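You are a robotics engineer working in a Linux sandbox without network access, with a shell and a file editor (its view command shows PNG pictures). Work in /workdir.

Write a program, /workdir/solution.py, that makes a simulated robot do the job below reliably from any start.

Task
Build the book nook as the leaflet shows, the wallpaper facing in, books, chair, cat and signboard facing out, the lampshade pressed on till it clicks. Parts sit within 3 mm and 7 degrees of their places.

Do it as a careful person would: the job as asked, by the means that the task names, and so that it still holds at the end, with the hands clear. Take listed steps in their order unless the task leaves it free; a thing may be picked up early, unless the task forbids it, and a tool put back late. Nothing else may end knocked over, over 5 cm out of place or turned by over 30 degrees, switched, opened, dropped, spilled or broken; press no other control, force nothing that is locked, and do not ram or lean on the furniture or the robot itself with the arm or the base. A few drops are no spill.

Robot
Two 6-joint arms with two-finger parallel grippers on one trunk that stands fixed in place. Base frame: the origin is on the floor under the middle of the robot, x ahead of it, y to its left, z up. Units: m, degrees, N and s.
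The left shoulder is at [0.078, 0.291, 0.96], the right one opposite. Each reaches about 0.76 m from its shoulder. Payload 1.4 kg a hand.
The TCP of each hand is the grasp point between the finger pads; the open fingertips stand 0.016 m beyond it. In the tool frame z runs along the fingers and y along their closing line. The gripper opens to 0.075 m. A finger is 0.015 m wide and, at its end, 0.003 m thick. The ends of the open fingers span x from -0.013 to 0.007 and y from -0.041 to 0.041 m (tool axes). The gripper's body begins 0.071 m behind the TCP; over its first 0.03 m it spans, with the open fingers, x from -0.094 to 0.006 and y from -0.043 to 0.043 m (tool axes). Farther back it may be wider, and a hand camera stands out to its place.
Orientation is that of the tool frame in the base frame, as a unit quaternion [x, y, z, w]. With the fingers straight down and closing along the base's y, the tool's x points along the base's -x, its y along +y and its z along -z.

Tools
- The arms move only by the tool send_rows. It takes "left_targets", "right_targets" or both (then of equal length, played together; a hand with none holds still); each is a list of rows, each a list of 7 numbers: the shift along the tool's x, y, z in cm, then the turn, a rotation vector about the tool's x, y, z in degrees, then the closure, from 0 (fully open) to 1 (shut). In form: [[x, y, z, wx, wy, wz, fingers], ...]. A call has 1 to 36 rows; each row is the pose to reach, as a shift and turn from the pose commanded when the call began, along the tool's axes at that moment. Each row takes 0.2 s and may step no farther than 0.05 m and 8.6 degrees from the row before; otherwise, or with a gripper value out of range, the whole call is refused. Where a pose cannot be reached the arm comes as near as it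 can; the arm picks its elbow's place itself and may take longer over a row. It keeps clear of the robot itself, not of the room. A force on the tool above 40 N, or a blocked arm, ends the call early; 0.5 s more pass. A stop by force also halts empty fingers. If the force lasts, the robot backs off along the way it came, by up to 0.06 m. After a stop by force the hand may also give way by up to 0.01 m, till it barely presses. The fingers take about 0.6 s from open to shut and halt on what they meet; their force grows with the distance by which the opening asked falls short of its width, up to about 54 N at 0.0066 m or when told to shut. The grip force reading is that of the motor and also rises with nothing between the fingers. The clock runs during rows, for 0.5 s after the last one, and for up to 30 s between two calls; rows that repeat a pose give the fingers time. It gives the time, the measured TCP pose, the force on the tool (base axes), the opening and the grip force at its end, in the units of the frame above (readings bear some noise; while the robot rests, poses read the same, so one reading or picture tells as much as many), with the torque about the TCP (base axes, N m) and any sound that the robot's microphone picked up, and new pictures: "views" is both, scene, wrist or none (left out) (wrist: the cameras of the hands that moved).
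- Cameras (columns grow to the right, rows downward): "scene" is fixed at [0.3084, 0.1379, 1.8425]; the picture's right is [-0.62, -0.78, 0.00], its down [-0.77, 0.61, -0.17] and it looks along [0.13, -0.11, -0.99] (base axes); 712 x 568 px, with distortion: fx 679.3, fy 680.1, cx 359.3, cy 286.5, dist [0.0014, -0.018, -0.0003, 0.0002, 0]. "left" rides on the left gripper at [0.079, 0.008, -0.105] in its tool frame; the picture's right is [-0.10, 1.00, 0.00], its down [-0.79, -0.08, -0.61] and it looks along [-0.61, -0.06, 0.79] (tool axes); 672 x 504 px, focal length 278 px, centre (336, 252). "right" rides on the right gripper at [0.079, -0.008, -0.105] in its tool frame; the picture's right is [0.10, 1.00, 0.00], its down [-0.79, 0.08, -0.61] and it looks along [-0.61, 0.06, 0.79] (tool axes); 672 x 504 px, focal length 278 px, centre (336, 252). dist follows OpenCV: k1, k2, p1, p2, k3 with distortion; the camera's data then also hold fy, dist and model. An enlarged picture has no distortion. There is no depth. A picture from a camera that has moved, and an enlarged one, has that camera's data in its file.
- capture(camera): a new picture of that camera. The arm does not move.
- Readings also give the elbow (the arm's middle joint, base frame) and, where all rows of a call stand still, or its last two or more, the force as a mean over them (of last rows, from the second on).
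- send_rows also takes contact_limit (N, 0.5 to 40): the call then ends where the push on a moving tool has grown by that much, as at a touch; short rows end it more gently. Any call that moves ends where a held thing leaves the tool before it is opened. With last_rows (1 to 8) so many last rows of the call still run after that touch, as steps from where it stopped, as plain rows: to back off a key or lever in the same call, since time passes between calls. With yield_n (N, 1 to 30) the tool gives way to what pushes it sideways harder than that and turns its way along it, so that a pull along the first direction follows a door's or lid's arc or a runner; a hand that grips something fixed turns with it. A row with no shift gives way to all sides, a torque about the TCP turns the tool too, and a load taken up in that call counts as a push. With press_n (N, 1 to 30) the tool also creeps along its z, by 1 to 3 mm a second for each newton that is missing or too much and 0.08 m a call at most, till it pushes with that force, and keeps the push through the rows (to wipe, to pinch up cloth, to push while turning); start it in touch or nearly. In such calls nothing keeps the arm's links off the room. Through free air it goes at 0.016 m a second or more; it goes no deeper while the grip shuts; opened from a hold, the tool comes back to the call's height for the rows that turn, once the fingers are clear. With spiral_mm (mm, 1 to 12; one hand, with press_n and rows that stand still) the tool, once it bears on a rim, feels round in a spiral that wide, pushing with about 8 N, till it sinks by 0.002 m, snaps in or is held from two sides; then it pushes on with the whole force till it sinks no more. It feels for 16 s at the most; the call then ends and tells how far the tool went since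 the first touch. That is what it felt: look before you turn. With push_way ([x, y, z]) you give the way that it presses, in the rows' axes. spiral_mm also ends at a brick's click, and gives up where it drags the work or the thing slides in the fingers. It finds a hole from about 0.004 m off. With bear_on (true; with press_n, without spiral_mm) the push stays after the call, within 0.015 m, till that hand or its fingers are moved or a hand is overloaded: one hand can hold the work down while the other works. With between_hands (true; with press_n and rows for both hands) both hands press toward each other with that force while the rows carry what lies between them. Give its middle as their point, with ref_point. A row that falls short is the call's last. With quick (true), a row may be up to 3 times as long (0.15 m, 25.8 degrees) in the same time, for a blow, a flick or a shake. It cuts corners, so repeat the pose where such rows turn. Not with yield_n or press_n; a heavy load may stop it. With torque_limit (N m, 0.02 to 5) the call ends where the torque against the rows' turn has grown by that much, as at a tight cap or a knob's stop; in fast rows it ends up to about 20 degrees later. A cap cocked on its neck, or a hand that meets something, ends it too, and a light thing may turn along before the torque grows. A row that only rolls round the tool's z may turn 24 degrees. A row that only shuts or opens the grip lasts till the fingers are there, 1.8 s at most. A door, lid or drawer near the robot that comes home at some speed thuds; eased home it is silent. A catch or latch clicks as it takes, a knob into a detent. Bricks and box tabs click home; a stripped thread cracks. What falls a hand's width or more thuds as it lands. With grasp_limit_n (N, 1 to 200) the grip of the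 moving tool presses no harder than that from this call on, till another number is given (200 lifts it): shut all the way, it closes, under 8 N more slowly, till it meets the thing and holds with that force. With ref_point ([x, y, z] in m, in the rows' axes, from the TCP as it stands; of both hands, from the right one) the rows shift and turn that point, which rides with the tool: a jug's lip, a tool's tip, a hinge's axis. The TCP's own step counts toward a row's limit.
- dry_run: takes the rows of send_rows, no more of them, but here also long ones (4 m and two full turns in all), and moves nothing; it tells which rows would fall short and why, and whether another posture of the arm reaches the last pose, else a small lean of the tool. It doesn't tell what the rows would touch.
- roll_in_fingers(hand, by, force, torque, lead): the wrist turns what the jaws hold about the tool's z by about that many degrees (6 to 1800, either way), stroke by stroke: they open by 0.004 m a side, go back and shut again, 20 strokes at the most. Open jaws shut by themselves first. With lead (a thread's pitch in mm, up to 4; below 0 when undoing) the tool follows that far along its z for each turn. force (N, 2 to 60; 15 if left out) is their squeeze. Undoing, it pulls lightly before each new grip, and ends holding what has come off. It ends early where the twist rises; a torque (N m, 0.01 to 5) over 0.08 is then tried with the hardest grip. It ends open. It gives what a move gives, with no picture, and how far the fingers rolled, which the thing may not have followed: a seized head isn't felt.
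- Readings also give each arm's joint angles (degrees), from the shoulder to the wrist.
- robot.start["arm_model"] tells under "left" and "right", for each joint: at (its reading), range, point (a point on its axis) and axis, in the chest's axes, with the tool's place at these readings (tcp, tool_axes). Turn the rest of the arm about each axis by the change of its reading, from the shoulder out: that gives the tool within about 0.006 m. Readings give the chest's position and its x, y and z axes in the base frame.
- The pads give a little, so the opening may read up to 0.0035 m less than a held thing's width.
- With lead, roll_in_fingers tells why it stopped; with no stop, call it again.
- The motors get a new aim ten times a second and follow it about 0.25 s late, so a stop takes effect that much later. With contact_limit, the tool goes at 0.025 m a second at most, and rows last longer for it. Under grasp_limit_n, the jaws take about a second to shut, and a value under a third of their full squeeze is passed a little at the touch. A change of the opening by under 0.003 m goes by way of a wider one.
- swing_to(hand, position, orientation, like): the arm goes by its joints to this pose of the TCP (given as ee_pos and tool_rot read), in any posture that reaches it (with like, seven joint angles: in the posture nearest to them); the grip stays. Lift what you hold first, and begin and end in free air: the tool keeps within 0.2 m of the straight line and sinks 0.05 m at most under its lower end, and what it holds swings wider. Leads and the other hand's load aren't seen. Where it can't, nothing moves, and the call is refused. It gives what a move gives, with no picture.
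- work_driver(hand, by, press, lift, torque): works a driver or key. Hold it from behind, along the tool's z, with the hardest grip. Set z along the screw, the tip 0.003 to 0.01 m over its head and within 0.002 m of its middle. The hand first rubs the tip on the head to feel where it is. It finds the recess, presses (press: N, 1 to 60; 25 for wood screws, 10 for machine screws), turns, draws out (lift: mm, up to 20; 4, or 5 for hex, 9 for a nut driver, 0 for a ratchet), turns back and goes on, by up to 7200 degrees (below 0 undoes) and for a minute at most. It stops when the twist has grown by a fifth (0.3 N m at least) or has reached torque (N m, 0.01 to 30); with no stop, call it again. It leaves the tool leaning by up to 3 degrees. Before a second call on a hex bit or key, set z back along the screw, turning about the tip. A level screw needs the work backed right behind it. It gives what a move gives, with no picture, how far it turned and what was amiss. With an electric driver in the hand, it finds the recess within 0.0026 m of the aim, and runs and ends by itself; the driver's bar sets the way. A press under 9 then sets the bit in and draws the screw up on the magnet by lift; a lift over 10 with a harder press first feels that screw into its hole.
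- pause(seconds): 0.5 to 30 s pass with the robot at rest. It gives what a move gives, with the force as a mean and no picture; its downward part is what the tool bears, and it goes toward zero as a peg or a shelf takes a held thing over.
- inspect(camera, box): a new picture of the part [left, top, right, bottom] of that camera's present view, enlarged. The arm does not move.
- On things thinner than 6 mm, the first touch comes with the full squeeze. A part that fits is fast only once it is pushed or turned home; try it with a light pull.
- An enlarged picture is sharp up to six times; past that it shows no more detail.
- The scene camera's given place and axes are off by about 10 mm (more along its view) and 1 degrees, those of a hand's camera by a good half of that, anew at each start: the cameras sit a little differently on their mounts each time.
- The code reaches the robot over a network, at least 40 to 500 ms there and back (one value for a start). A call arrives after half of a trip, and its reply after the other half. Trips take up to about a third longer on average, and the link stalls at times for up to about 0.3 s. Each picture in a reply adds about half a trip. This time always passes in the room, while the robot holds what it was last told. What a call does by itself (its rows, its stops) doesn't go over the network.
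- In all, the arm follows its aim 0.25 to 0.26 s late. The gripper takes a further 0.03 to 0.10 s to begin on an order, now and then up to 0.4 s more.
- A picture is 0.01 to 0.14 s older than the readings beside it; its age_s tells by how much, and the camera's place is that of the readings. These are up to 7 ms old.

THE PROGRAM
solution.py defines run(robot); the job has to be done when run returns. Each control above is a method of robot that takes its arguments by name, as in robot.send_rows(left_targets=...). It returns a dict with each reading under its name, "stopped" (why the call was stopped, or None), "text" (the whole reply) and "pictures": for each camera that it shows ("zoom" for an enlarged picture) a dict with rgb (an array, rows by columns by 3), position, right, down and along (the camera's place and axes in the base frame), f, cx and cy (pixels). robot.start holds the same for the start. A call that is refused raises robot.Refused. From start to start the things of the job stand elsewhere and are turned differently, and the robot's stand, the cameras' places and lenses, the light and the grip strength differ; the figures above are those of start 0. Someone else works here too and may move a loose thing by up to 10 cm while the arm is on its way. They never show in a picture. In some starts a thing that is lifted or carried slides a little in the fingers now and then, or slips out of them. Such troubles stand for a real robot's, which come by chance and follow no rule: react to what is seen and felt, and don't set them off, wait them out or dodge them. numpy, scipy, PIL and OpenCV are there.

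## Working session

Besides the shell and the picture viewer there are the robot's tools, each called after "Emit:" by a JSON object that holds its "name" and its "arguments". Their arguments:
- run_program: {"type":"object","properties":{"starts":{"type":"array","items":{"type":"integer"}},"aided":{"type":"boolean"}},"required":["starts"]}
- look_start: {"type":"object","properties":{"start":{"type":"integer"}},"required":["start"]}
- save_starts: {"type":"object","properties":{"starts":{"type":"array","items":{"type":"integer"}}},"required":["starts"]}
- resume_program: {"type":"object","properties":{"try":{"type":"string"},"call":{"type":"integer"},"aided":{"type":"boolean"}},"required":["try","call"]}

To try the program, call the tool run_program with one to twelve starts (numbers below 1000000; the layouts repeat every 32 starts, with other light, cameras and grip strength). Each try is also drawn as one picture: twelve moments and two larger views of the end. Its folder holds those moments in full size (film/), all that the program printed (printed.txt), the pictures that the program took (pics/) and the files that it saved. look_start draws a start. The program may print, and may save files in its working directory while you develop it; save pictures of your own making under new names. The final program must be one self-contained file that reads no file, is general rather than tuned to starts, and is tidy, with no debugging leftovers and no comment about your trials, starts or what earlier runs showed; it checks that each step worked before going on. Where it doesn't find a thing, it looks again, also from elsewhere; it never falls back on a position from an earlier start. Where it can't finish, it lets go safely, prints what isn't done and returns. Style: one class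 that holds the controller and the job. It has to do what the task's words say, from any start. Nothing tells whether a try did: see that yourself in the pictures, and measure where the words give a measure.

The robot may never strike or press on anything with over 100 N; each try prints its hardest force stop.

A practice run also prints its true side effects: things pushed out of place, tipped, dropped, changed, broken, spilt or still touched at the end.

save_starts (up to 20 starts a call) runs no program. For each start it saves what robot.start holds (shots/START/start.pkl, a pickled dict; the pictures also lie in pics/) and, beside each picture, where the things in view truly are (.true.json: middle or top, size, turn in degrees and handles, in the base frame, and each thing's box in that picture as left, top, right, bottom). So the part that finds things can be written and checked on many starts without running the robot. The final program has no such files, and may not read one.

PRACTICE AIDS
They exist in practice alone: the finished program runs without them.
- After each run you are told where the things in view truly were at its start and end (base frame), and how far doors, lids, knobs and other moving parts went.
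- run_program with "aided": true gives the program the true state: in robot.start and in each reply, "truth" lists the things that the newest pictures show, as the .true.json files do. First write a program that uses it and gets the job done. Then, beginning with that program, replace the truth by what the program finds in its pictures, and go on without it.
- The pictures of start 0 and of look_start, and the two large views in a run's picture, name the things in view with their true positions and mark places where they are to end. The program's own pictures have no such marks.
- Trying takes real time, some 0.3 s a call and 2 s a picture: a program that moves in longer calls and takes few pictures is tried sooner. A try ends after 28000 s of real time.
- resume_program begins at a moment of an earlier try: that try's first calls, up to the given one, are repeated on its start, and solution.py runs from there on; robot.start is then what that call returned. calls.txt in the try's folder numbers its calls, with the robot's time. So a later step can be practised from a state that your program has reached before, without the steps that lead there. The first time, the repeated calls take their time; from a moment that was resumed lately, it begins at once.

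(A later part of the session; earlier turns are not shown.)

```bash
cd /workdir; cat src/kit.py
```

```text
# ---------------------------------------------------------------- the kit, in mm; the front of a part is its -y

TABLE_Z = 0.74
PLY, SLOT, TAB, PEG, BOARD, SHELF, WALL = 4.9, 5.4, 9.0, 4.5, 15.0, 30.0, 120.0
MAT, OAK, BIRCH, CHAR, CUT = (125, 150, 120), (210, 155, 87), (215, 175, 118), (38, 30, 22), (85, 65, 50)
BRASS, WALNUT, OCHRE, BLACK = (115, 95, 25), (82, 60, 43), (160, 115, 42), (30, 30, 30)
FLOOR_PEGS = [(-56, 43), (-20, 43), (56, 42), (10, 14), (30, 14), (-28, -8), (20, -28)]


def peg(x, y, z, paint=(190, 150, 100)):
    return lathe([(2.5, z), (2.5, z + 2.4), (1.9, z + 3.8), (0.8, z + PEG)], paint, (x, y), 12)


def coat(ground, axis, side, *areas, rest=None):
    """Paint with convex areas of other colours on the faces that look to this side of an axis."""
    def paint(points, normals):
        colour = np.tile(np.array(ground, float), (len(points), 1))
        flat = np.delete(points, axis, axis=1)
        for line, shade in areas:
            way, to = np.diff(line, axis=0), flat[:, None] - line[:-1]
            colour[(way[:, 0] * to[..., 1] >= way[:, 1] * to[..., 0]).all(1)] = shade
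        away = normals[:, axis] * side < 0.5
        colour[away] = ground if rest is None else rest(normals[away])
        return colour
    return paint


def plywood(ground=(150, 115, 70), *areas):
    return coat(ground, 1, -1, *areas, rest=lambda n: np.where(n[:, 1:2] > 0.5, (150, 115, 70), CUT))


def plate(outline, paint):
    return Solid([(x, y, z) for x, z in outline for y in (-PLY / 2, PLY / 2)], paint)


def mirrored(outline):
    return [(side * x, z) for x, z in outline for side in (-1, 1)]


def tab(x, width, z=0.0, length=-TAB):
    end = z + length
    half = [(width / 2, z), (width / 2, end - math.copysign(1.3, length)), (width / 2 - 1.3, end)]
    return plate(np.array(mirrored(half)) + (x, 0), plywood())


def rounded(width, low, high, radius):
    corners = ((1, high - radius), (-1, high - radius), (-1, low + radius), (1, low + radius))
    line = [(side * (width / 2 - radius) + radius * math.cos(a), z + radius * math.sin(a))
            for k, (side, z) in enumerate(corners) for a in (k + np.arange(5) / 4) * math.pi / 2]
    return np.array(line + line[:1])


def cushion(xs, ys, zs, radius=3.1):
    a = np.radians([0, 30, 60, 90])
    ways = np.array([(math.cos(u) * math.cos(v), math.sin(u) * math.cos(v), math.sin(v)) for u in a for v in a])
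    return Solid(np.concatenate([(x, y, z) + radius * (ways - 1) * (i, j, k) for x, i in zip(xs, (-1, 1))
                                 for y, j in zip(ys, (-1, 1)) for z, k in zip(zs, (-1, 1))]), OCHRE)


def tube(path, radius, paint):
    ball = radius * unit(np.array([way for way in np.ndindex(3, 3, 3) if way != (1, 1, 1)]) - 1.0)
    return [Solid(np.r_[ball + (a[0], 0, a[1]), ball + (b[0], 0, b[1])], paint) for a, b in zip(path, path[1:])]


def board(length, width, colour, areas=(), pegs=()):
    """A floor plate or rack: a dark cut edge over a paler base."""
    xs, ys = (-length / 2, length / 2), (-width / 2, width / 2)
    top = box(xs, ys, (-10, 0), coat(colour, 2, 1, *areas, rest=lambda n: CHAR))
    solids = [top, box(xs, ys, (-BOARD, -10), UNKNOWN, False)] + [peg(x, y, 0) for x, y in pegs]
    return Shape(solids, *([marks([line for line, _ in areas], 2, 0, 1)] if areas else []))


def floor_shape():
    red = (187, 76, 61)
    rug = [(ellipse(7, -10, 46 - inset, 36 - inset), colour) for inset, colour in
           ((0, red), (4.1, (245, 220, 160)), (5.8, red), (9.5, (85, 105, 105)), (12.4, red))]
    slots = [(x, 60, 20.9, SLOT) for x in (-40, 40)] + [(x, y, SLOT, 20.9) for x in (-75, 75) for y in (-35, 35)]
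    slots += [(-50, -46, 16.9, SLOT), (20, -60, 12.9, SLOT), (56, -60, 12.9, SLOT)]
    return board(170, 140, OAK, rug + [(rectangle(*slot), CHAR) for slot in slots], FLOOR_PEGS)


def shelf_shape(colour, pegs):
    books = rectangle(0, 17.05, 51, 19.9)
    case = box((-28, 28), (-9.95, 9.95), (0, SHELF), coat(colour, 1, -1, (books, UNKNOWN)))
    return Shape([case] + [peg(x, 0, SHELF) for x in pegs], marks([books], 1, -9.95, -1))


def turned(colour, *profiles, top=None, sides=24):
    return Shape([lathe(profile, colour, sides=sides) for profile in profiles] + ([top] if top else []))


def chair_shape():
    return Shape([box((-18.1, 18.1), (-15, 15), (0, 5.5), (60, 42, 30)), cushion((-17, 17), (8.2, 16.1), (5.5, 42)),
                  cushion((-12.1, 12.1), (-16, 9.2), (5.5, 16)), cushion((-19.1, -12.1), (-15, 12.3), (5.5, 25.2)),
                  cushion((12.1, 19.1), (-15, 12.3), (5.5, 25.2))])


def plant_shape():
    return Shape([lathe([(6.75, 0), (8.4, 11.2), (7.5, 11.9)], (105, 60, 38)),
                  lathe([(6, 12), (8.3, 15.6), (8.3, 19.1), (7.2, 21.2), (3.5, 24.3)], (80, 120, 60), sides=16)])


def teapot_shape():
    china = (185, 188, 172)
    belly = lathe([(6.8, 0), (8.45, 5), (8, 9.9), (5, 13.5), (2, 16.1)], china)
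    return Shape([belly] + tube([(-7, 4), (-11.8, 5), (-11.8, 11), (-6, 12)], 1, china)
                 + tube([(7, 5), (11, 7), (12.7, 12.2)], 1.3, china))


def wall_shape(width, tabs, paper, frame, inner, top_tabs=(-45, 45)):
    areas = [(rectangle(0, 17, width + 2, 36), (65, 45, 25)), frame, inner]
    solids = [plate(rectangle(0, 60, width, 120), plywood(paper, *areas))]
    solids += [tab(x, 20) for x in (-tabs, tabs)] + [tab(x, 14, 120, 8) for x in top_tabs]
    return Shape(solids, marks([[(-width / 2, 35), (width / 2, 35)], frame[0], inner[0]], 1, -PLY / 2, -1))


def sign_shape():
    ink, lines = (38, 32, 42), [rounded(96 - 2 * inset, inset, 26 - inset, 4.2 - inset / 2) for inset in (1.45, 2.5)]
    face = plate(rounded(96, 0, 26, 4.2), plywood(ink, (lines[0], (130, 110, 70)), (lines[1], ink)))
    return Shape([face, tab(0, 30)], marks(lines, 1, -PLY / 2, -1))


def railing_shape():
    paint = plywood((125, 102, 65))
    bars = [(0, 2.6, 56, 5.2), (0, 23.6, 56, 5)] + [(x, 13.15, 5, 15.9) for x in (-13, 0, 13)]
    bars += [(x, 13.15, 4.5, 15.9) for x in (-25.75, 25.75)]
    return Shape([plate(rectangle(*bar), paint) for bar in bars] + [tab(x, 12) for x in (-18, 18)])


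def cat_shape():
    belly = np.maximum(ellipse(0, 8, 5.1, 9), (-9, 0))
    paint = plywood((150, 92, 35), (belly, (150, 138, 112)))
    body = mirrored([(11.9, 0), (13.5, 8.2), (12.9, 13.9), (10.5, 20), (6.2, 24.5)])
    head = mirrored([(6.2, 24.5), (8.3, 27), (8.9, 29.8), (8.2, 35.9), (3.2, 37.3)])
    ears = [[(8.2 * side, 35.9), (8 * side, 41.9), (3.2 * side, 37.3)] for side in (-1, 1)]
    return Shape([plate(outline, paint) for outline in [body, head] + ears] + [tab(0, 16)],
                 marks([belly[np.r_[-10:0, 1:43]]], 1, -PLY / 2, -1))


def beam_shape():
    slots = [rectangle(x, 0, 5.5, 15.2) for x in (-75, 75)] + [rectangle(0, 0, 31, 5.5)]
    paint = coat((125, 90, 70), 2, 1, *[(slot, UNKNOWN) for slot in slots], rest=lambda n: (60, 42, 32))
    return Shape([box((-85, 85), (-12, 12), (0, 8.8), paint)], marks(slots, 2, 8.8, 1))


def leaflet_shape():
    card = [(x, y + back, z) for x in (-210, 210) for y, z in ((0, 0), (148.5, 257.2)) for back in (0, 2)]
    prop = [(x, y, z) for x in (-208, 208) for y, z in ((5, 0), (175, 0), (150, 250))]
    return Shape([Solid(card, (215, 215, 195)), Solid(prop, UNKNOWN, False)])


PAD, TIP = np.array([-1.5, 0, 11]) * MM, np.array([3.5, 0, 15.5]) * MM
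FINGER_END = np.array([[6.5, 0, 16], [-6, 0, 16]]) * MM
LEANS = (-22.5, -15, -7.5, 0, 7.5, 15, 22.5, 30, 37.5, 43, 47, 50, 53)
DETOUR = 7.0
ALONG, ACROSS, AROUND = (0, 180), (90, 270), range(0, 360, 15)
LIFT = (np.eye(4), shift(z=28 * MM))


def slanted(side, across, height, slant, swing=0.0):
    """A plate off its seat toward one side and leaning that way, with the ends of its tabs at this place."""
    return (shift(0, side * across * MM, (height - TAB) * MM) @ turn(2, swing * RAD) @ turn(0, -side * slant * RAD)
            @ shift(z=TAB * MM))


def grips(point, width, headings=AROUND, skews=(0,), pad=PAD, extra=0.0, lowest=1.5):
    """Ways to take a part at a point where it is this wide. A skewed hand turns the part as it shuts."""
    return [SimpleNamespace(point=np.array(point) * MM, width=width * MM, heading=heading, skew=skew, pad=pad,
                            cost=extra, lowest=min(lowest, point[2]) * MM) for heading in headings for skew in skews]


def peg_grips():
    pairs = [(np.array(a), np.array(b)) for a, b in itertools.combinations(FLOOR_PEGS, 2) if 30 < math.dist(a, b) < 55]
    return [grip for a, b in pairs for grip in grips((*(a + b) / 2, 0), math.dist(a, b) + 5,
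            math.atan2(*(b - a)[::-1]) / RAD + np.array(ACROSS), pad=TIP, extra=np.linalg.norm(a + b) / 80)]


class Kind:
    """A thing of the kit: its shape, the hand's poses to hold it, and its seat (x, y, z, turn) on the floor plate.

    Symmetry is how many of its turns look the same, 0 for a round part. Depth is how far it sinks into its seat.
    Holds of one family leave the part in the hand in the same way.
    """

    def __init__(self, name, shape, ways=(), seat=(0, 0, 0, 0), on=(), symmetry=1, depth=PEG):
        self.name, self.shape, self.on, self.symmetry, self.depth = name, shape, on, symmetry, depth * MM
        self.seat = upright(*np.array(seat[:3]) * MM, seat[3] * RAD)
        self.turns = np.array([turn(2, a * RAD) for a in range(0, 360, 360 // symmetry if symmetry else 15)])
        self.cloud, self.outward = shape_cloud(shape), 1 if name.endswith("wall") else -1
        self.way_in = LIFT + ((slanted(self.outward, 4, 9, 8.5),) if depth == TAB else ())
        self.grips, holds, families, spans, costs = [], [], [], [], []
        for grip, lean in itertools.product(ways, LEANS):
            hold = tool_pose(grip.point, (grip.heading + grip.skew) * RAD, lean * RAD) @ shift(*-grip.pad)
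            hold[2, 3] += max(0, grip.lowest - apply(hold, FINGER_END)[:, 2].min())
            self.grips.append(grip)
            holds.append(hold)
            costs.append(grip.cost + ((lean - 12) / 25) ** 2)
            families.append((*grip.point, grip.width, lean, grip.heading % (360 / symmetry) if symmetry else 0))
            x, y, z = apply(inv(hold), self.cloud).T
            between = (x < 10 * MM) & (x > 0.9 * np.minimum(z, 0) - 24 * MM)
            spans.append(round(2 * np.abs(y[between]).max(), 3) if grip.skew else grip.width)
        self.holds, self.spans, self.costs = np.array(holds), np.array(spans), np.array(costs)
        self.skews = np.array([abs(grip.skew) / 8 for grip in self.grips])
        self.square = self.skews == 0
        self.coarse = self.square & np.array([grip.heading % 30 != 15 for grip in self.grips], bool)
        self.families = np.unique(np.array(families), axis=0, return_inverse=True)[1].ravel() if ways else None

    def by_family(self, costs):
        """The least of the holds' costs in each family, along the last axis."""
        order = np.argsort(self.families, kind="stable")
        return np.minimum.reduceat(costs[..., order], np.flatnonzero(np.diff(self.families[order], prepend=-1)), -1)


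def kit():
    """The leaflet, the two racks, the floor plate and then the parts in the leaflet's order."""
    skews = (0, -13, 13, -26, 26)
    shelf = grips((0, 0, 21), 20, ALONG, skews) + grips((0, 0, 21), 56, ACROSS, skews, extra=0.3)
    chair = grips((0, 0, 17), 38.2, ACROSS, skews) + grips((0, 0, 12), 32, ALONG, skews, extra=1)
    wall = [grip for x in (0, -25, 25) for grip in grips((x, 0, 107), PLY, ALONG, extra=abs(x) / 50)]
    lamp = turned(BRASS, [(9.8, 0), (9.8, 5.4), (4.45, 9)], [(4.45, 9), (4.45, 29.7)],
                  [(4.45, 29.7), (5.95, 34), (5.95, 47.5), (4.45, 52)], [(4.45, 52), (4.45, 62)],
                  top=peg(0, 0, 62, BRASS))
    shade = turned((205, 185, 135), [(13.7, 0), (13.3, 5), (9.2, 19.1)], sides=32)
    stool = turned((52, 98, 90), [(9.1, 0), (10.5, 12), (8, 15)])
    leg = turned(WALNUT, [(9.9, 0), (9.9, 5.6), (4.45, 9.1)], [(4.45, 9.1), (4.45, 11.3)],
                 [(4.45, 11.3), (6.5, 13.7), (6.5, 24)], top=peg(0, 0, 24))
    disc = turned((195, 155, 100), [(16.2, 0), (17, 8.6)], top=peg(0, 0, 8.6), sides=32)
    window = wall_shape(144, 40, (125, 115, 85), (rectangle(33, 77, 46, 62), (40, 30, 22)),
                        (rectangle(33, 77, 40.4, 56.4), (80, 100, 115)), ())
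    picture = wall_shape(125, 35, (35, 70, 45), (rectangle(-6.5, 78.8, 40, 42.5), (130, 85, 30)),
                         (rectangle(-6.5, 78.8, 34.6, 37.1), (130, 120, 95)))
    clock = wall_shape(125, 35, (115, 48, 36), (ellipse(0, 82, 16, 16), (45, 35, 25)),
                       (ellipse(0, 82, 13.6, 13.6), (170, 170, 145)))
    beam, side_walls = (beam_shape(), grips((0, 0, 7), 24, ALONG, lowest=3.2)), ("picture wall", "clock wall")
    teapot = grips((0, 0, 9), 16.9, [heading for heading in AROUND if not 50 < heading % 180 < 130])
    return [
        Kind("leaflet", leaflet_shape()),
        Kind("wall rack", board(160, 120, BIRCH)),
        Kind("small rack", board(260, 50, BIRCH)),
        Kind("floor", floor_shape(), peg_grips()),
        Kind("red shelf", shelf_shape((130, 52, 45), (-18, 18)), shelf, (-38, 43, 0, 0)),
        Kind("green shelf", shelf_shape((52, 92, 56), (-18, 18)), shelf, (-38, 43, SHELF, 0), ["red shelf"]),
        Kind("blue shelf", shelf_shape((48, 66, 102), (0,)), shelf, (-38, 43, 2 * SHELF, 0), ["green shelf"]),
        Kind("pot plant", plant_shape(), grips((0, 0, 13), 17), (-38, 43, 3 * SHELF, 0), ["blue shelf"], 0),
        Kind("lamp stand", lamp, grips((0, 0, 40), 11.9), (56, 42, 0, 0), symmetry=0),
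        Kind("lampshade", shade, grips((0, 0, 6), 27), (56, 42, 62, 0), ["lamp stand"], 0),
        Kind("armchair", chair_shape(), chair, (20, 14, 0, 0)),
        Kind("footstool", stool, grips((0, 0, 11), 21), (20, -28, 0, 0), symmetry=0),
        Kind("table leg", leg, grips((0, 0, 19), 13), (-28, -8, 0, 0), symmetry=0),
        Kind("table disc", disc, grips((0, 0, 7), 34), (-28, -8, 24, 0), ["table leg"], 0),
        Kind("teapot", teapot_shape(), teapot, (-28, -8, 32.6, 0), ["table disc"]),
        Kind("railing", railing_shape(), grips((0, 0, 18), PLY, ALONG), (38, -60, 0, 0), depth=TAB),
        Kind("cat", cat_shape(), grips((0, 0, 24), PLY, ALONG), (-50, -46, 0, 0), depth=TAB),
        Kind("window wall", window, wall, (0, 60, 0, 0), depth=TAB),
        Kind("picture wall", picture, wall, (-75, 0, 0, 90), depth=TAB),
        Kind("clock wall", clock, wall + grips((0, 0, 107), PLY, ALONG, skews[1:], extra=2 * DETOUR), (75, 0, 0, -90), depth=TAB),
        Kind("back beam", *beam, (0, 45, 120, 0), side_walls, 2, 8),
        Kind("front beam", *beam, (0, -45, 120, 0), side_walls, 2, 8),
        Kind("signboard", sign_shape(), grips((0, 0, 16), PLY, ALONG), (0, -45, 128.8, 0), ["front beam"], depth=TAB),
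    ]


RACKED = {"clock wall": ("wall rack", 0, -42), "picture wall": ("wall rack", 0, 0), "window wall": ("wall rack", 0, 42),
          "signboard": ("small rack", -70, 0), "railing": ("small rack", 35.5, 0), "cat": ("small rack", 107.5, 0)}
BACKDROP = Body(Shape([box((-200, 1400), (-1000, 1200), (600, 660), MAT, False)]), np.eye(4))
ROBOT_STAND = Body(Shape([box((-100, 175), (-430, 430), (700, 850), UNKNOWN, False)]
                         + [lathe([(102, 850), (102, 1250)], UNKNOWN, (60, y), 12, False) for y in (-300, 300)]), np.eye(4))
```

```bash
cd /workdir; cat src/arm.py src/geom.py
```

```text
# ---------------------------------------------------------------- the arms

SHOULDER, UPPER, FOREARM, FOREARM_RISE, WRIST = 0.02, 0.264, 0.245, 0.06, 0.0737
HAND = np.array([0.044, 0, 0.1666])
OPEN = 0.075
STIFFNESS = np.array([80, 80, 80, 10, 10, 10])
ROW = np.array([100, 100, 100, 1 / RAD, 1 / RAD, 1 / RAD])


def eased(count):
    """Shares of a way that begins and ends slowly."""
    shares = np.arange(1, count + 1) / count
    return shares - 0.45 * np.sin(2 * math.pi * shares) / (2 * math.pi)


def finger_shape(gap):
    """The two fingers as the hand's camera sees them, in the tool frame."""
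    levels = [(16, -5.6, -0.4, 2.2), (-9.5, -27.3, 0.2, 6.9), (-42, -59.6, 2.9, 20.2)]
    rings = [np.array([(x, gap / MM / 2 + y, z) for x in (back, 6.5) for y in ys]) for z, back, *ys in levels]
    shape = Shape([Solid(np.r_[a, b] * (1, side, 1), BLACK) for side in (-1, 1) for a, b in zip(rings, rings[1:])])
    real = shape.edges[:, :2, 2].max(1) - np.minimum(shape.edges[:, :2, 2].min(1), 0) > 5 * MM
    shape.edges, shape.crease = shape.edges[real], np.zeros(real.sum(), bool)
    return shape


PALM = Shape([box((-97, 8), (-66, 66), (-88, -43), BLACK, False),
              lathe([(30, -197), (30, -88)], UNKNOWN, (-44, 0), 8, False),
              box((-125, -15), (-30, 30), (-197, -137), UNKNOWN, False)])


class Arm:
    """What is known of an arm: its kinematics, its readings, the pose it was told and the pose it is believed to have."""

    def __init__(self, start, side, belief):
        self.side, self.belief = side, belief
        left = side == "left"
        self.signs = np.array([-1, 1, 1, 1, -1, -1.0]) if left else np.ones(6)
        self.base = np.array([0.06, 0.3 if left else -0.3, 0.96])
        ends = np.array(start["arm_model"][side]["range"]).T
        self.limits = np.sort([self.own_angles(end) for end in ends], axis=0)
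        self.keys = [side + " joints", side + " slop"]
        self.eye_keys = self.keys + [side + " eye"]
        self.forget()
        self.angles = self.own_angles(start[side + "_joint angles"])
        self.slack, self.closure, self.load, self.held_gap = np.zeros(3), 0.0, None, 0.0
        self.hitch, self.adrift, self.snapped = None, False, False
        self.rest = np.array([0.045, 0.535, 1.02, 94 * RAD, 0.05]) * ((1, 1, 1, 1, 1) if left else (1, -1, 1, -1, 1))
        self.lag, self.friction = np.zeros(6), np.array([0.2, 0.55, 0.55, 0.35, 0.2, 0.2]) * RAD
        self.note(start)
        self.aim, self.lens, self.balance = self.forward(self.angles), View(start["pictures"][side]), None
        self.mount = inv(self.aim) @ self.lens.given

    def forget(self):
        """Back to what is known beforehand of the joints' offsets, sag and backlash and of the camera's mount."""
        self.belief.reset(self.side + " joints", np.r_[np.full(6, 2 * RAD), np.full(3, 0.03), np.full(3, 0.15 * RAD),
                                                       np.full(3, 0.5 * MM)])
        self.belief.reset(self.side + " slop", np.full(6, 0.12 * RAD))
        self.belief.reset(self.side + " eye", spread(6, 6, 0.6, 0.6))

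    def own_angles(self, reading):
        return (np.array(reading)[[0, 1, 3, 4, 5, 6]] - (0, 0, 0, 0, 90, 0)) * RAD * self.signs

    def forward(self, q):
        pitches = np.cumsum(q[1:4])
        s, c = np.sin(pitches), np.cos(pitches)
        out = SHOULDER + UPPER * s[0] + FOREARM * s[1] - FOREARM_RISE * c[1] + WRIST * s[2]
        up = UPPER * c[0] + FOREARM * c[1] + FOREARM_RISE * s[1] + WRIST * c[2]
        T = turn(2, q[0]) @ turn(1, pitches[2]) @ turn(0, q[4]) @ turn(2, q[5])
        T[:3, 3] = self.base + (out * math.cos(q[0]), out * math.sin(q[0]), up) + T[:3, :3] @ HAND
        return T

    def solve(self, poses):
        """Joint angles for one or many poses, and the room that is left: to the joints' ends and to full stretch."""
        R = poses[..., :3, :3]
        wrist = poses[..., :3, 3] - R @ HAND - self.base
        azimuth = np.arctan2(wrist[..., 1], wrist[..., 0])
        c, s = np.cos(azimuth)[..., None], np.sin(azimuth)[..., None]
        out, side = c * R[..., 0, :] + s * R[..., 1, :], c * R[..., 1, :] - s * R[..., 0, :]
        pitch = np.arctan2(out[..., 2], R[..., 2, 2]) % (2 * math.pi)
        r = np.hypot(wrist[..., 0], wrist[..., 1]) - SHOULDER - WRIST * np.sin(pitch)
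        h = wrist[..., 2] - WRIST * np.cos(pitch)
        lower = math.hypot(FOREARM, FOREARM_RISE)
        bend = np.arccos(np.clip((r * r + h * h - UPPER ** 2 - lower ** 2) / (2 * UPPER * lower), -1, 1))
        shoulder = np.arctan2(r, h) - np.arctan2(lower * np.sin(bend), UPPER + lower * np.cos(bend))
        elbow = bend + math.atan2(FOREARM_RISE, FOREARM)
        q = np.stack([azimuth, shoulder, elbow, pitch - shoulder - elbow, -np.arcsin(np.clip(side[..., 2], -1, 1)),
                      np.arctan2(side[..., 0], side[..., 1])], -1)
        return q, np.minimum(q - self.limits[0], self.limits[1] - q).min(-1), UPPER + lower - np.hypot(r, h)

    def error(self, q):
        """How far the links stand from the motors' readings, by the joints' offsets and their sag."""
        values = self.belief[self.side + " joints"]
        fore = q[..., 1] + q[..., 2]
        wrist = 0.1 * np.sin(fore + q[..., 3])
        elbow = wrist + 1.6 * (FOREARM * np.sin(fore) - FOREARM_RISE * np.cos(fore))
        none = np.zeros_like(fore)
        sag = np.stack([none, elbow + 0.69 * np.sin(q[..., 1]), elbow, wrist, none, none], -1)
        return values[:6] + sag * np.r_[0, values[6:9], 0, 0]

    @property
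    def pose(self):
        values = self.belief[self.side + " joints"]
        q = self.angles + self.error(self.angles) + self.belief[self.side + " slop"]
        q[[0, 4, 5]] += values[9:12] * self.slack
        T = self.forward(q)
        T[:3, 3] += values[12:]
        return T

    @property
    def camera(self):
        return self.pose @ self.mount @ from_vector(self.belief[self.side + " eye"])

    @property
    def bodies(self):
        at = self.pose
        return [Body(finger_shape(self.gap), at), Body(PALM, at)]

    @property
    def parked(self):
        return math.dist(self.pose[:3, 3], self.rest[:3]) < 0.06

    @property
    def fence(self):
        """A tall body around the whole arm and onward, seen from above."""
        out = turn(2, self.angles[0])[:3, :3]
        links = self.base + np.array([(x, y, 0) for x in (0, 0.9) for y in (-0.06, 0.06)]) @ out.T
        points = np.r_[links, apply(self.pose, np.r_[palm_cloud(0.03), finger_cloud(0.03)])][:, :2] / MM
        outline = points[ConvexHull(points).vertices]
        return Body(Shape([Solid([(x, y, z) for x, y in outline for z in (700, 1500)], UNKNOWN, False)]), np.eye(4))

    def motor_angles(self, poses):
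        """The readings at which the tool will truly have these poses, if it goes there from where it is."""
        values, slop = self.belief[self.side + " joints"], self.belief[self.side + " slop"]
        q = self.solve(shift(*-values[12:]) @ poses)[0]
        q = q - self.error(q - self.error(q))
        q -= slop * np.exp(-np.abs(q - self.angles) / (2 * RAD))
        step = (q - self.angles)[..., [0, 4, 5]] - values[9:12] * self.slack
        q[..., [0, 4, 5]] -= values[9:12] * np.clip(self.slack + step / (0.1 * RAD), -1, 1)
        return q

    def note(self, reply):
        """Takes the readings of a reply."""
        self.gap = reply[self.side + "_finger_gap"]
        self.snapped |= any(sound in reply["text"].partition("heard")[2] for sound in ("snap", "click"))
        self.locate(pose(Rotation.from_quat(reply[self.side + "_tool_rot"]).as_matrix(), reply[self.side + "_ee_pos"]))

    def locate(self, tool):
        """Takes the tool's pose as the motors read it."""
        angles = self.solve(tool)[0]
        step, self.angles = angles - self.angles, angles
        self.slack = np.clip(self.slack + step[[0, 4, 5]] / (0.1 * RAD), -1, 1)
        kept = np.exp(-np.abs(step) / (2 * RAD) - min(0.1, np.abs(step).max() / (2 * RAD)))
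        self.belief.fade(self.side + " slop", kept, 0.12 * RAD * np.sqrt(1 - kept ** 2))

    def lead(self, q, coming_from):
        """By how much the joints' aims must lead on the way to these angles, for their friction."""
        return self.lag + self.friction * np.clip((q - coming_from) / (0.12 * RAD), -1, 1)

    def bend(self, q, force, point):
        """By how much more they must lead to push with this force, at a point given in the tool's frame."""
        slope = [(apply(self.forward(q + 1e-5 * way), point) - apply(self.forward(q), point)) / 1e-5 for way in np.eye(6)]
        return np.array(slope) @ force / STIFFNESS

    def learn_lag(self, coming_from):
        """After a move through free air, the joints that went far tell how much they trail their aim."""
        way = self.angles - coming_from
        miss = (self.solve(self.aim)[0] - self.angles - self.lag - self.friction * np.sign(way))
        miss = np.where(np.abs(way) > 0.5 * RAD, np.clip(miss, -RAD, RAD), 0)
        self.lag = np.clip(self.lag + 0.2 * miss, -0.8 * RAD, 0.8 * RAD)
        self.friction = np.clip(self.friction + 0.2 * miss * np.sign(way), 0.1 * RAD, 1.2 * RAD)

    def descent(self, tool, point):
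        """A function of the height: the motion up from this pose along which no lifting joint comes to stick.

        To that end the hand pitches a little, about a point that rises straight.
        """
        out = turn(2, self.solve(tool)[0][0])[:3, 0]

        def raised(rate, height):
            return shift(*point + height * UP) @ from_vector(np.r_[0, 0, 0, rate * height * np.cross(UP, out)]) @ shift(*-point)

        rates = np.linspace(-0.2, 0.2, 17) * RAD / MM
        here, aside, *above = self.solve(np.array([np.eye(4), shift(*out * MM)] + [raised(rate, 6 * MM) for rate in rates]) @ tool)[0]
        moving = (np.abs(above - here) / (np.abs(aside - here) + 0.15 * RAD))[:, 1:4].min(1)
        return functools.partial(raised, rates[np.argmax(np.minimum(moving, 2.5) - 3 * np.abs(rates) * MM / RAD)])


class SceneCamera:
    """What is known of the fixed camera."""

    def __init__(self, start, belief):
        self.side, self.belief, self.eye_keys = "scene", belief, ["scene eye"]
        self.lens, self.balance = View(start["pictures"]["scene"]), None
        self.forget()

    def forget(self):
        self.belief.reset("scene eye", spread(10, 16, 1, 1))

    @property
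    def camera(self):
        return self.lens.given @ from_vector(self.belief["scene eye"])
import functools
import itertools
import math
from types import SimpleNamespace

import cv2
import numpy as np
from scipy import ndimage
from scipy.spatial import ConvexHull
from scipy.spatial.transform import Rotation

RAD = math.pi / 180
MM = 0.001
UP = np.array([0.0, 0.0, 1.0])


def pose(rotation=None, position=(0, 0, 0)):
    T = np.eye(4)
    if rotation is not None:
        T[:3, :3] = rotation
    T[:3, 3] = position
    return T


def shift(x=0.0, y=0.0, z=0.0):
    return pose(None, (x, y, z))


def turn(axis, angle):
    c, s = math.cos(angle), math.sin(angle)
    i, j = (axis + 1) % 3, (axis + 2) % 3
    T = np.eye(4)
    T[i, i], T[i, j], T[j, i], T[j, j] = c, -s, s, c
    return T


def upright(x, y, z, yaw):
    return shift(x, y, z) @ turn(2, yaw)


def inv(T):
    return pose(T[:3, :3].T, -T[:3, :3].T @ T[:3, 3])


def apply(T, points):
    return np.asarray(points) @ T[:3, :3].T + T[:3, 3]


def from_vector(v):
    """Pose from a shift and a rotation vector."""
    return pose(cv2.Rodrigues(np.array(v[3:6], float))[0], v[:3])


def from_vectors(vectors):
    poses = np.tile(np.eye(4), (len(vectors), 1, 1))
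    poses[:, :3, 3] = vectors[:, :3]
    if vectors.shape[1] > 3:
        poses[:, :3, :3] = Rotation.from_rotvec(vectors[:, 3:]).as_matrix()
    return poses


def to_vector(T):
    return np.r_[T[:3, 3], Rotation.from_matrix(T[:3, :3]).as_rotvec()]


def blend(A, B, s):
    return A @ from_vector(s * to_vector(inv(A) @ B))


def yaw_of(T):
    return math.atan2(T[1, 0], T[0, 0])


def tilt_of(T):
    return math.acos(min(1.0, T[2, 2]))


def wrap(angle):
    return (angle + math.pi) % (2 * math.pi) - math.pi


def is_off(A, B, millimetres, degrees):
    """Whether two poses differ by more than this, seen from above."""
    return math.dist(A[:2, 3], B[:2, 3]) > millimetres * MM or abs(yaw_of(inv(A) @ B)) > degrees * RAD


def unit(v):
    return v / np.maximum(np.linalg.norm(v, axis=-1, keepdims=True), 1e-12)


def tool_pose(position, heading, lean):
    """Fingers down and leaning toward the heading; the closing line stays level."""
    return shift(*position) @ turn(2, heading) @ turn(1, math.pi - lean)
```

```bash
cd /workdir; sed -n 266,312p src/job.py; cat exp/dbg.py; cat mk.sh; cat tmp/ed.py
```

```text
        return poses[Room(self.obstacles(arm), ground).clearance(poses, self.hand_cloud(arm, OPEN)) > 0.025]

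    def shown(self, arm, poses, points, room):
        """For each pose of the hand and each point, whether the hand's camera would show it."""
        cameras = poses @ arm.mount
        x, y, z = np.einsum("nji,nkj->ink", cameras[:, :3, :3], points - cameras[:, None, :3, 3])
        shown = (np.abs(x) < 0.8 * z) & (y < -0.12 * z) & (y > -0.7 * z)
        i, k = np.nonzero(shown)
        shown[i, k] = room.in_sight(cameras[i, :3, 3], points[k])
        return shown

    def calibrate(self, arm):
        """Learns an arm's errors from views of the floor plate out of very different postures."""
        middle = self.floor.pose[:3, 3]
        poses = self.viewpoints(arm, middle, TABLE_Z + 0.14)
        poses = poses[self.shown(arm, poses, middle[None], Room(self.bodies([self.floor])))[:, 0]]
        distance = np.linalg.norm((poses @ arm.mount)[:, :3, 3] - middle, axis=1)
        poses = poses[distance < np.percentile(distance, 70)]
        q, chosen, fingers, views = arm.solve(poses)[0], [], False, 0
        for _ in range(5):
            apart = np.linalg.norm((q[:, None] - q[chosen]) * (3, 2, 1.5, 1.5, 1.5, 0.7), axis=2).min(1, initial=9)
            chosen.append(int(np.argmax(apart)))
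        for k in sorted(chosen, key=lambda k: q[k, 5]):
            self.travel(arm, poses[k], OPEN)
            view = self.picture(arm, self.outline(arm, self.floor) if views else None)
            fingers = fingers or self.see_fingers(arm)
            self.glimpse(arm, view, self.floor)
            views += self.see(arm, view, self.floor)
        return fingers and views >= 3

    def glimpse(self, eye, view, thing):
        """Learns from the colours alone where a view shows a thing, if that is only roughly known."""
        view.pose = eye.camera
        slope, covariance = self.expected(eye, thing)
        if blur_of(view, [thing.body], covariance) > 12:
            colours = Colours(view, self.hands())
            score, at = colours.align([Body(thing.shape, np.eye(4))], thing.pose, 2 * covariance, 1600, 9)
            information = self.bearing(eye, thing, at) + np.diag(spread(10, 10, 3, 3) ** -2.0)
            if score > 0.3:
                self.belief.learn(slope, information, information @ to_vector(inv(thing.pose) @ at))

    def face(self, part):
        """Takes a free hand to where its camera sees a part well from before or behind, and tells which."""
        low, high = part.shape.low, part.shape.high
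        middle, room = apply(part.pose, (0, 0, high[2] / 2)), Room(self.bodies([part]))
        faces, options = apply(part.pose, [(0, low[1], high[2] / 2), (0, high[1], high[2] / 2)]), []
        for arm in self.free_arms():

import time, pickle, sys; SENDS=open('sends.pkl','wb')
LOG=open('log.txt','w'); FITS=open('fits.pkl','wb')
SC=np.array([1e3,1e3,1e3,1/RAD,1/RAD,1/RAD]); J=[None]
def log(*a):
    LOG.write(' '.join(np.array2string(x,precision=1 if np.abs(x).max()>.5 else 2,suppress_small=True,max_line_width=200) if isinstance(x,np.ndarray) else f'{x:.3g}' if isinstance(x,float) else str(x) for x in a)+'\n'); LOG.flush()
NPIC=[0]; NCALL=[0]
CLOCK=[0]; LAST=[None]
def clock(job=None): return round(CLOCK[0])
class Counted:
    def __init__(s,r): s.r=r; s.start=r.start; s.Refused=r.Refused
    def __getattr__(s,n):
        def f(**k):
            NCALL[0]+=1; r=getattr(s.r,n)(**k); s.last=r
            if 'clock' in r and n!='inspect': CLOCK[0]=r['clock']; LAST[0]=r
            extra=[l for l in r.get('text','').split('\n') if not l.startswith(('left_','right_','left joints','right joints','chest','clock','stops so far','picture','zoom','Picture'))and l.strip()]
            if n!='inspect' and (extra or r.get('stopped')): log('      call',NCALL[0],r.get('stopped'),str(extra)[:300])
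            return r
        return f
def patch(name):
    def deco(f):
        old=getattr(BookNook,name); setattr(BookNook,name,lambda *a,**k:f(old,*a,**k))
    return deco
@patch('__init__')
def _(old,self,robot): J[0]=self; old(self,Counted(robot))
@patch('picture')
def _(old,self,eye,*a,**k):
    v=old(self,eye,*a,**k); NPIC[0]+=1; v.n=NPIC[0]; v.call=NCALL[0]; v.drawn={}; return v
def draw(view,name,f):
    if f.count>12:
        view.drawn[name]=visible_edges(view,[Body(b.shape,f.motion@b.pose) for b in f.bodies],f.others,900)[1]
    im=(255*(view.rgb[:,:,::-1]/255)**0.75).astype(np.uint8)
    for i,px in enumerate(view.drawn.values()):
        for u in np.round(px).astype(int): im[u[1],u[0]]=[(255,255,0),(255,0,255),(0,255,255),(0,255,0)][i%4]
    cv2.imwrite(f'p{view.n:03d}.jpg',im,[1,88])
@patch('fit')
def _(old,self,eye,view,thing,*a,**k):
    t=time.process_time(); f=old(self,eye,view,thing,*a,**k)
    log(f'      fit p{view.n} {eye.side[0]} {thing.name} {f.support:.2f} n{f.count} d',f.vector*SC,'sd',np.sqrt(np.diag(f.covariance))*SC,f'{time.process_time()-t:.1f}s')
    if thing.name not in view.drawn: draw(view,thing.name,f)
    return f
@patch('accept')
def _(old,self,eye,view,thing,f):
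    draw(view,thing.name,f); old(self,eye,view,thing,f)
    pickle.dump(dict(n=view.n,call=view.call,name=thing.name,eye=getattr(eye,'side','scene'),cam=eye.camera,pose=thing.pose,held=isinstance(thing.parent,Arm),support=f.support,balance=view.balance,
       hand=(eye.pose,eye.gap) if isinstance(eye,Arm) else None,others=[(b.name,b.pose) for b in f.others if b.name]),FITS); FITS.flush()
def told(name,show):
    @patch(name)
    def _(old,self,*a,**k):
        log(f'{"  "*DEPTH[0]}> {name}',*show(*a),f't{clock()} c{NCALL[0]} cpu{time.process_time():.0f}'); DEPTH[0]+=1
        try: return old(self,*a,**k)
        finally: DEPTH[0]-=1
DEPTH=[0]
def xyz(T): return np.r_[T[:3,3]*1e3,yaw_of(T)/RAD]
for n_,s_ in dict(survey=lambda:(),review=lambda:(),calibrate=lambda a:(a.side,),examine=lambda p:(p.name,),explore=lambda m,v:([t.name for t in m],),
    take=lambda a,t,k:(a.side,t.name,'lean',LEANS[k%len(LEANS)],'head',t.kind.grips[k].heading,'skew',t.kind.grips[k].skew,xyz(t.pose)),
    mount=lambda a,p:(p.name,'gap',a.gap*1e3,'in hand',to_vector(inv(turn(1,math.pi))@p.relative)*SC),set_down=lambda a,s,c:(xyz(s[0]),len(s)),slide=lambda b,h,g:(b.name,xyz(b.pose),xyz(g)),let_go=lambda a,p:(),right=lambda w:(w.leaning*1e3,),put_back=lambda a,p:(p.name,)).items(): told(n_,s_)
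@patch('recognise')
def _(old,self,eye,view,thing,at):
    r=old(self,eye,view,thing,at); log('    recognise',thing.name,float(r[0]),xyz(r[1])); return r
def miss(job,part):
    M=inv(job.seat(part))@part.pose; M=M@min(part.kind.turns,key=lambda T:abs(yaw_of(M@T))); return to_vector(M)*SC
@patch('look')
def _(old,self,arm,part):
    before=miss(self,part); r=old(self,arm,part); log('    look',f'p{NPIC[0]}',part.name,'before',before,'after',miss(self,part),'' if r else 'UNSEEN'); return r
@patch('watch')
def _(old,self,part):
    before=miss(self,part); old(self,part); log('    WATCH',f'p{NPIC[0]}',part.name,'before',before,'after',miss(self,part))
_books=books_in_front
def books_in_front(view,shelf):
    side = np.sign(apply(inv(shelf), view.eye)[1])
    points = np.stack(np.meshgrid(np.linspace(-22, 22, 60), side * 9.95, np.linspace(10, 22, 7)), -1)[0] * MM
    level = logs(view.sample(view.project(apply(shelf, points))))
    log('    books p%d'%view.n,float(np.median(np.abs(level[3:] - level[:-3]).mean((0, 2)))),side); return _books(view,shelf)
def save(job,name):
    S=dict(b=(job.belief.blocks,job.belief.mean,job.belief.covariance),n=NPIC[0],calls=NCALL[0],
      things={n:(getattr(t.parent,'name',getattr(t.parent,'side',None)),t.local,t.seated) for n,t in job.things.items()},
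      arms=[dict({k:v for k,v in vars(a).items() if k not in('robot','belief','reply','lens','load')},load=a.load.name if a.load else None) for a in job.arms],
      scene=(job.scene.lens.given,job.scene.balance),extra={k:v for k,v in vars(job).items() if k not in('robot','belief','arms','scene','things','floor','parts','rack','lost','ghosts')},
      layout=dict(mat=job.mat,poses={t.name:t.pose for t in job.things.values() if t.known}))
    pickle.dump(S,open(name,'wb'))
def load(job,name):
    S=pickle.load(open(name,'rb')); job.belief.blocks,job.belief.mean,job.belief.covariance=S['b']; NPIC[0]=S['n']; NCALL[0]=S['calls']; par=dict(job.things,**{a.side:a for a in job.arms})
    for n,(p,l,s) in S['things'].items(): t=job.things[n]; t.parent=par.get(p); t.local=l; t.seated=s
    for a,d in zip(job.arms,S['arms']): vars(a).update(d); a.load=job.things.get(a.load)
    job.scene.lens.given,job.scene.balance=S['scene']; vars(job).update(S['extra'])
@patch('step')
def _(old,self):
    save(self,f's{NCALL[0]:04d}.pkl'); return old(self)
def calib(job):
    for arm in job.arms:
        b=job.belief[arm.side+' joints']; log(arm.side,'offsets',b[:6]/RAD,'sag',b[6:9]*100,'backlash',b[9:12]/RAD,'eye',job.belief[arm.side+' eye']*SC,'lag',arm.lag/RAD,'fric',arm.friction/RAD)
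@patch('send')
def _(old,job,self,aims,*a,**k):
    q0,a0,lag,fr=self.angles,self.solve(self.aim)[0],self.lag,self.friction
    try: old(job,self,aims,*a,**k)
    finally:
        pickle.dump(dict(side=self.side,call=NCALL[0],q0=q0,a0=a0,aims=self.solve(np.array(aims))[0],q=self.angles,lag=lag,fr=fr,load=getattr(self.load,'name',None),by=sys._getframe(3).f_code.co_name,F=LAST[0][self.side+'_force'],coarse=self.own_angles(LAST[0][self.side+'_joint angles']),gap=self.gap),SENDS); SENDS.flush()
_tr=Trouble.__init__
def _t(self,text,lost=None): log('!! TROUBLE',text,f't{clock()} c{NCALL[0]} p{NPIC[0]}'); _tr(self,text,lost)
Trouble.__init__=_t
@patch('get_to_know')
def _(old,self):
    old(self); log('get_to_know ok'); calib(self); save(self,'end.pkl')
@patch('approve')
def _(old,self,arm,part):
    try: old(self,arm,part)
    finally:
        if part.known: log('    APPROVE',f'p{NPIC[0]}',part.name,part.seated,miss(self,part))
_run=run
def run(robot):
    import traceback
    try: _run(robot)
    except Exception: log('Traceback',traceback.format_exc()[-700:]); print(traceback.format_exc()[-80:])
    job=J[0]; save(job,'last.pkl'); log('END',f't{clock()} c{NCALL[0]} p{NPIC[0]} cpu{time.process_time():.0f}',[p.name for p in job.parts if not p.seated]); print('seated',sum(p.seated for p in job.parts))
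#!/bin/bash
cat src/geom.py src/vision.py src/kit.py src/belief.py src/arm.py $(ls src/room.py src/eyes.py src/plan.py src/job.py 2>/dev/null) $(for e in "$@"; do echo exp/$e.py; done) > solution.py; python3 -m py_compile solution.py; date
def sub(path,a,b,cnt=1):
    path='/workdir/'+path; s=open(path).read(); assert s.count(a)>=1,(path,a); open(path,'w').write(s.replace(a,b) if cnt==0 else s.replace(a,b,cnt))
def between(path,a,b,new):
    path='/workdir/'+path; s=open(path).read(); i=s.index(a); j=s.index(b,i) if b else len(s); open(path,'w').write(s[:i]+new+s[j:])
J,A,R,K,Y,V,B='src/job.py','src/arm.py','src/room.py','src/kit.py','src/eyes.py','src/vision.py','src/belief.py'
```

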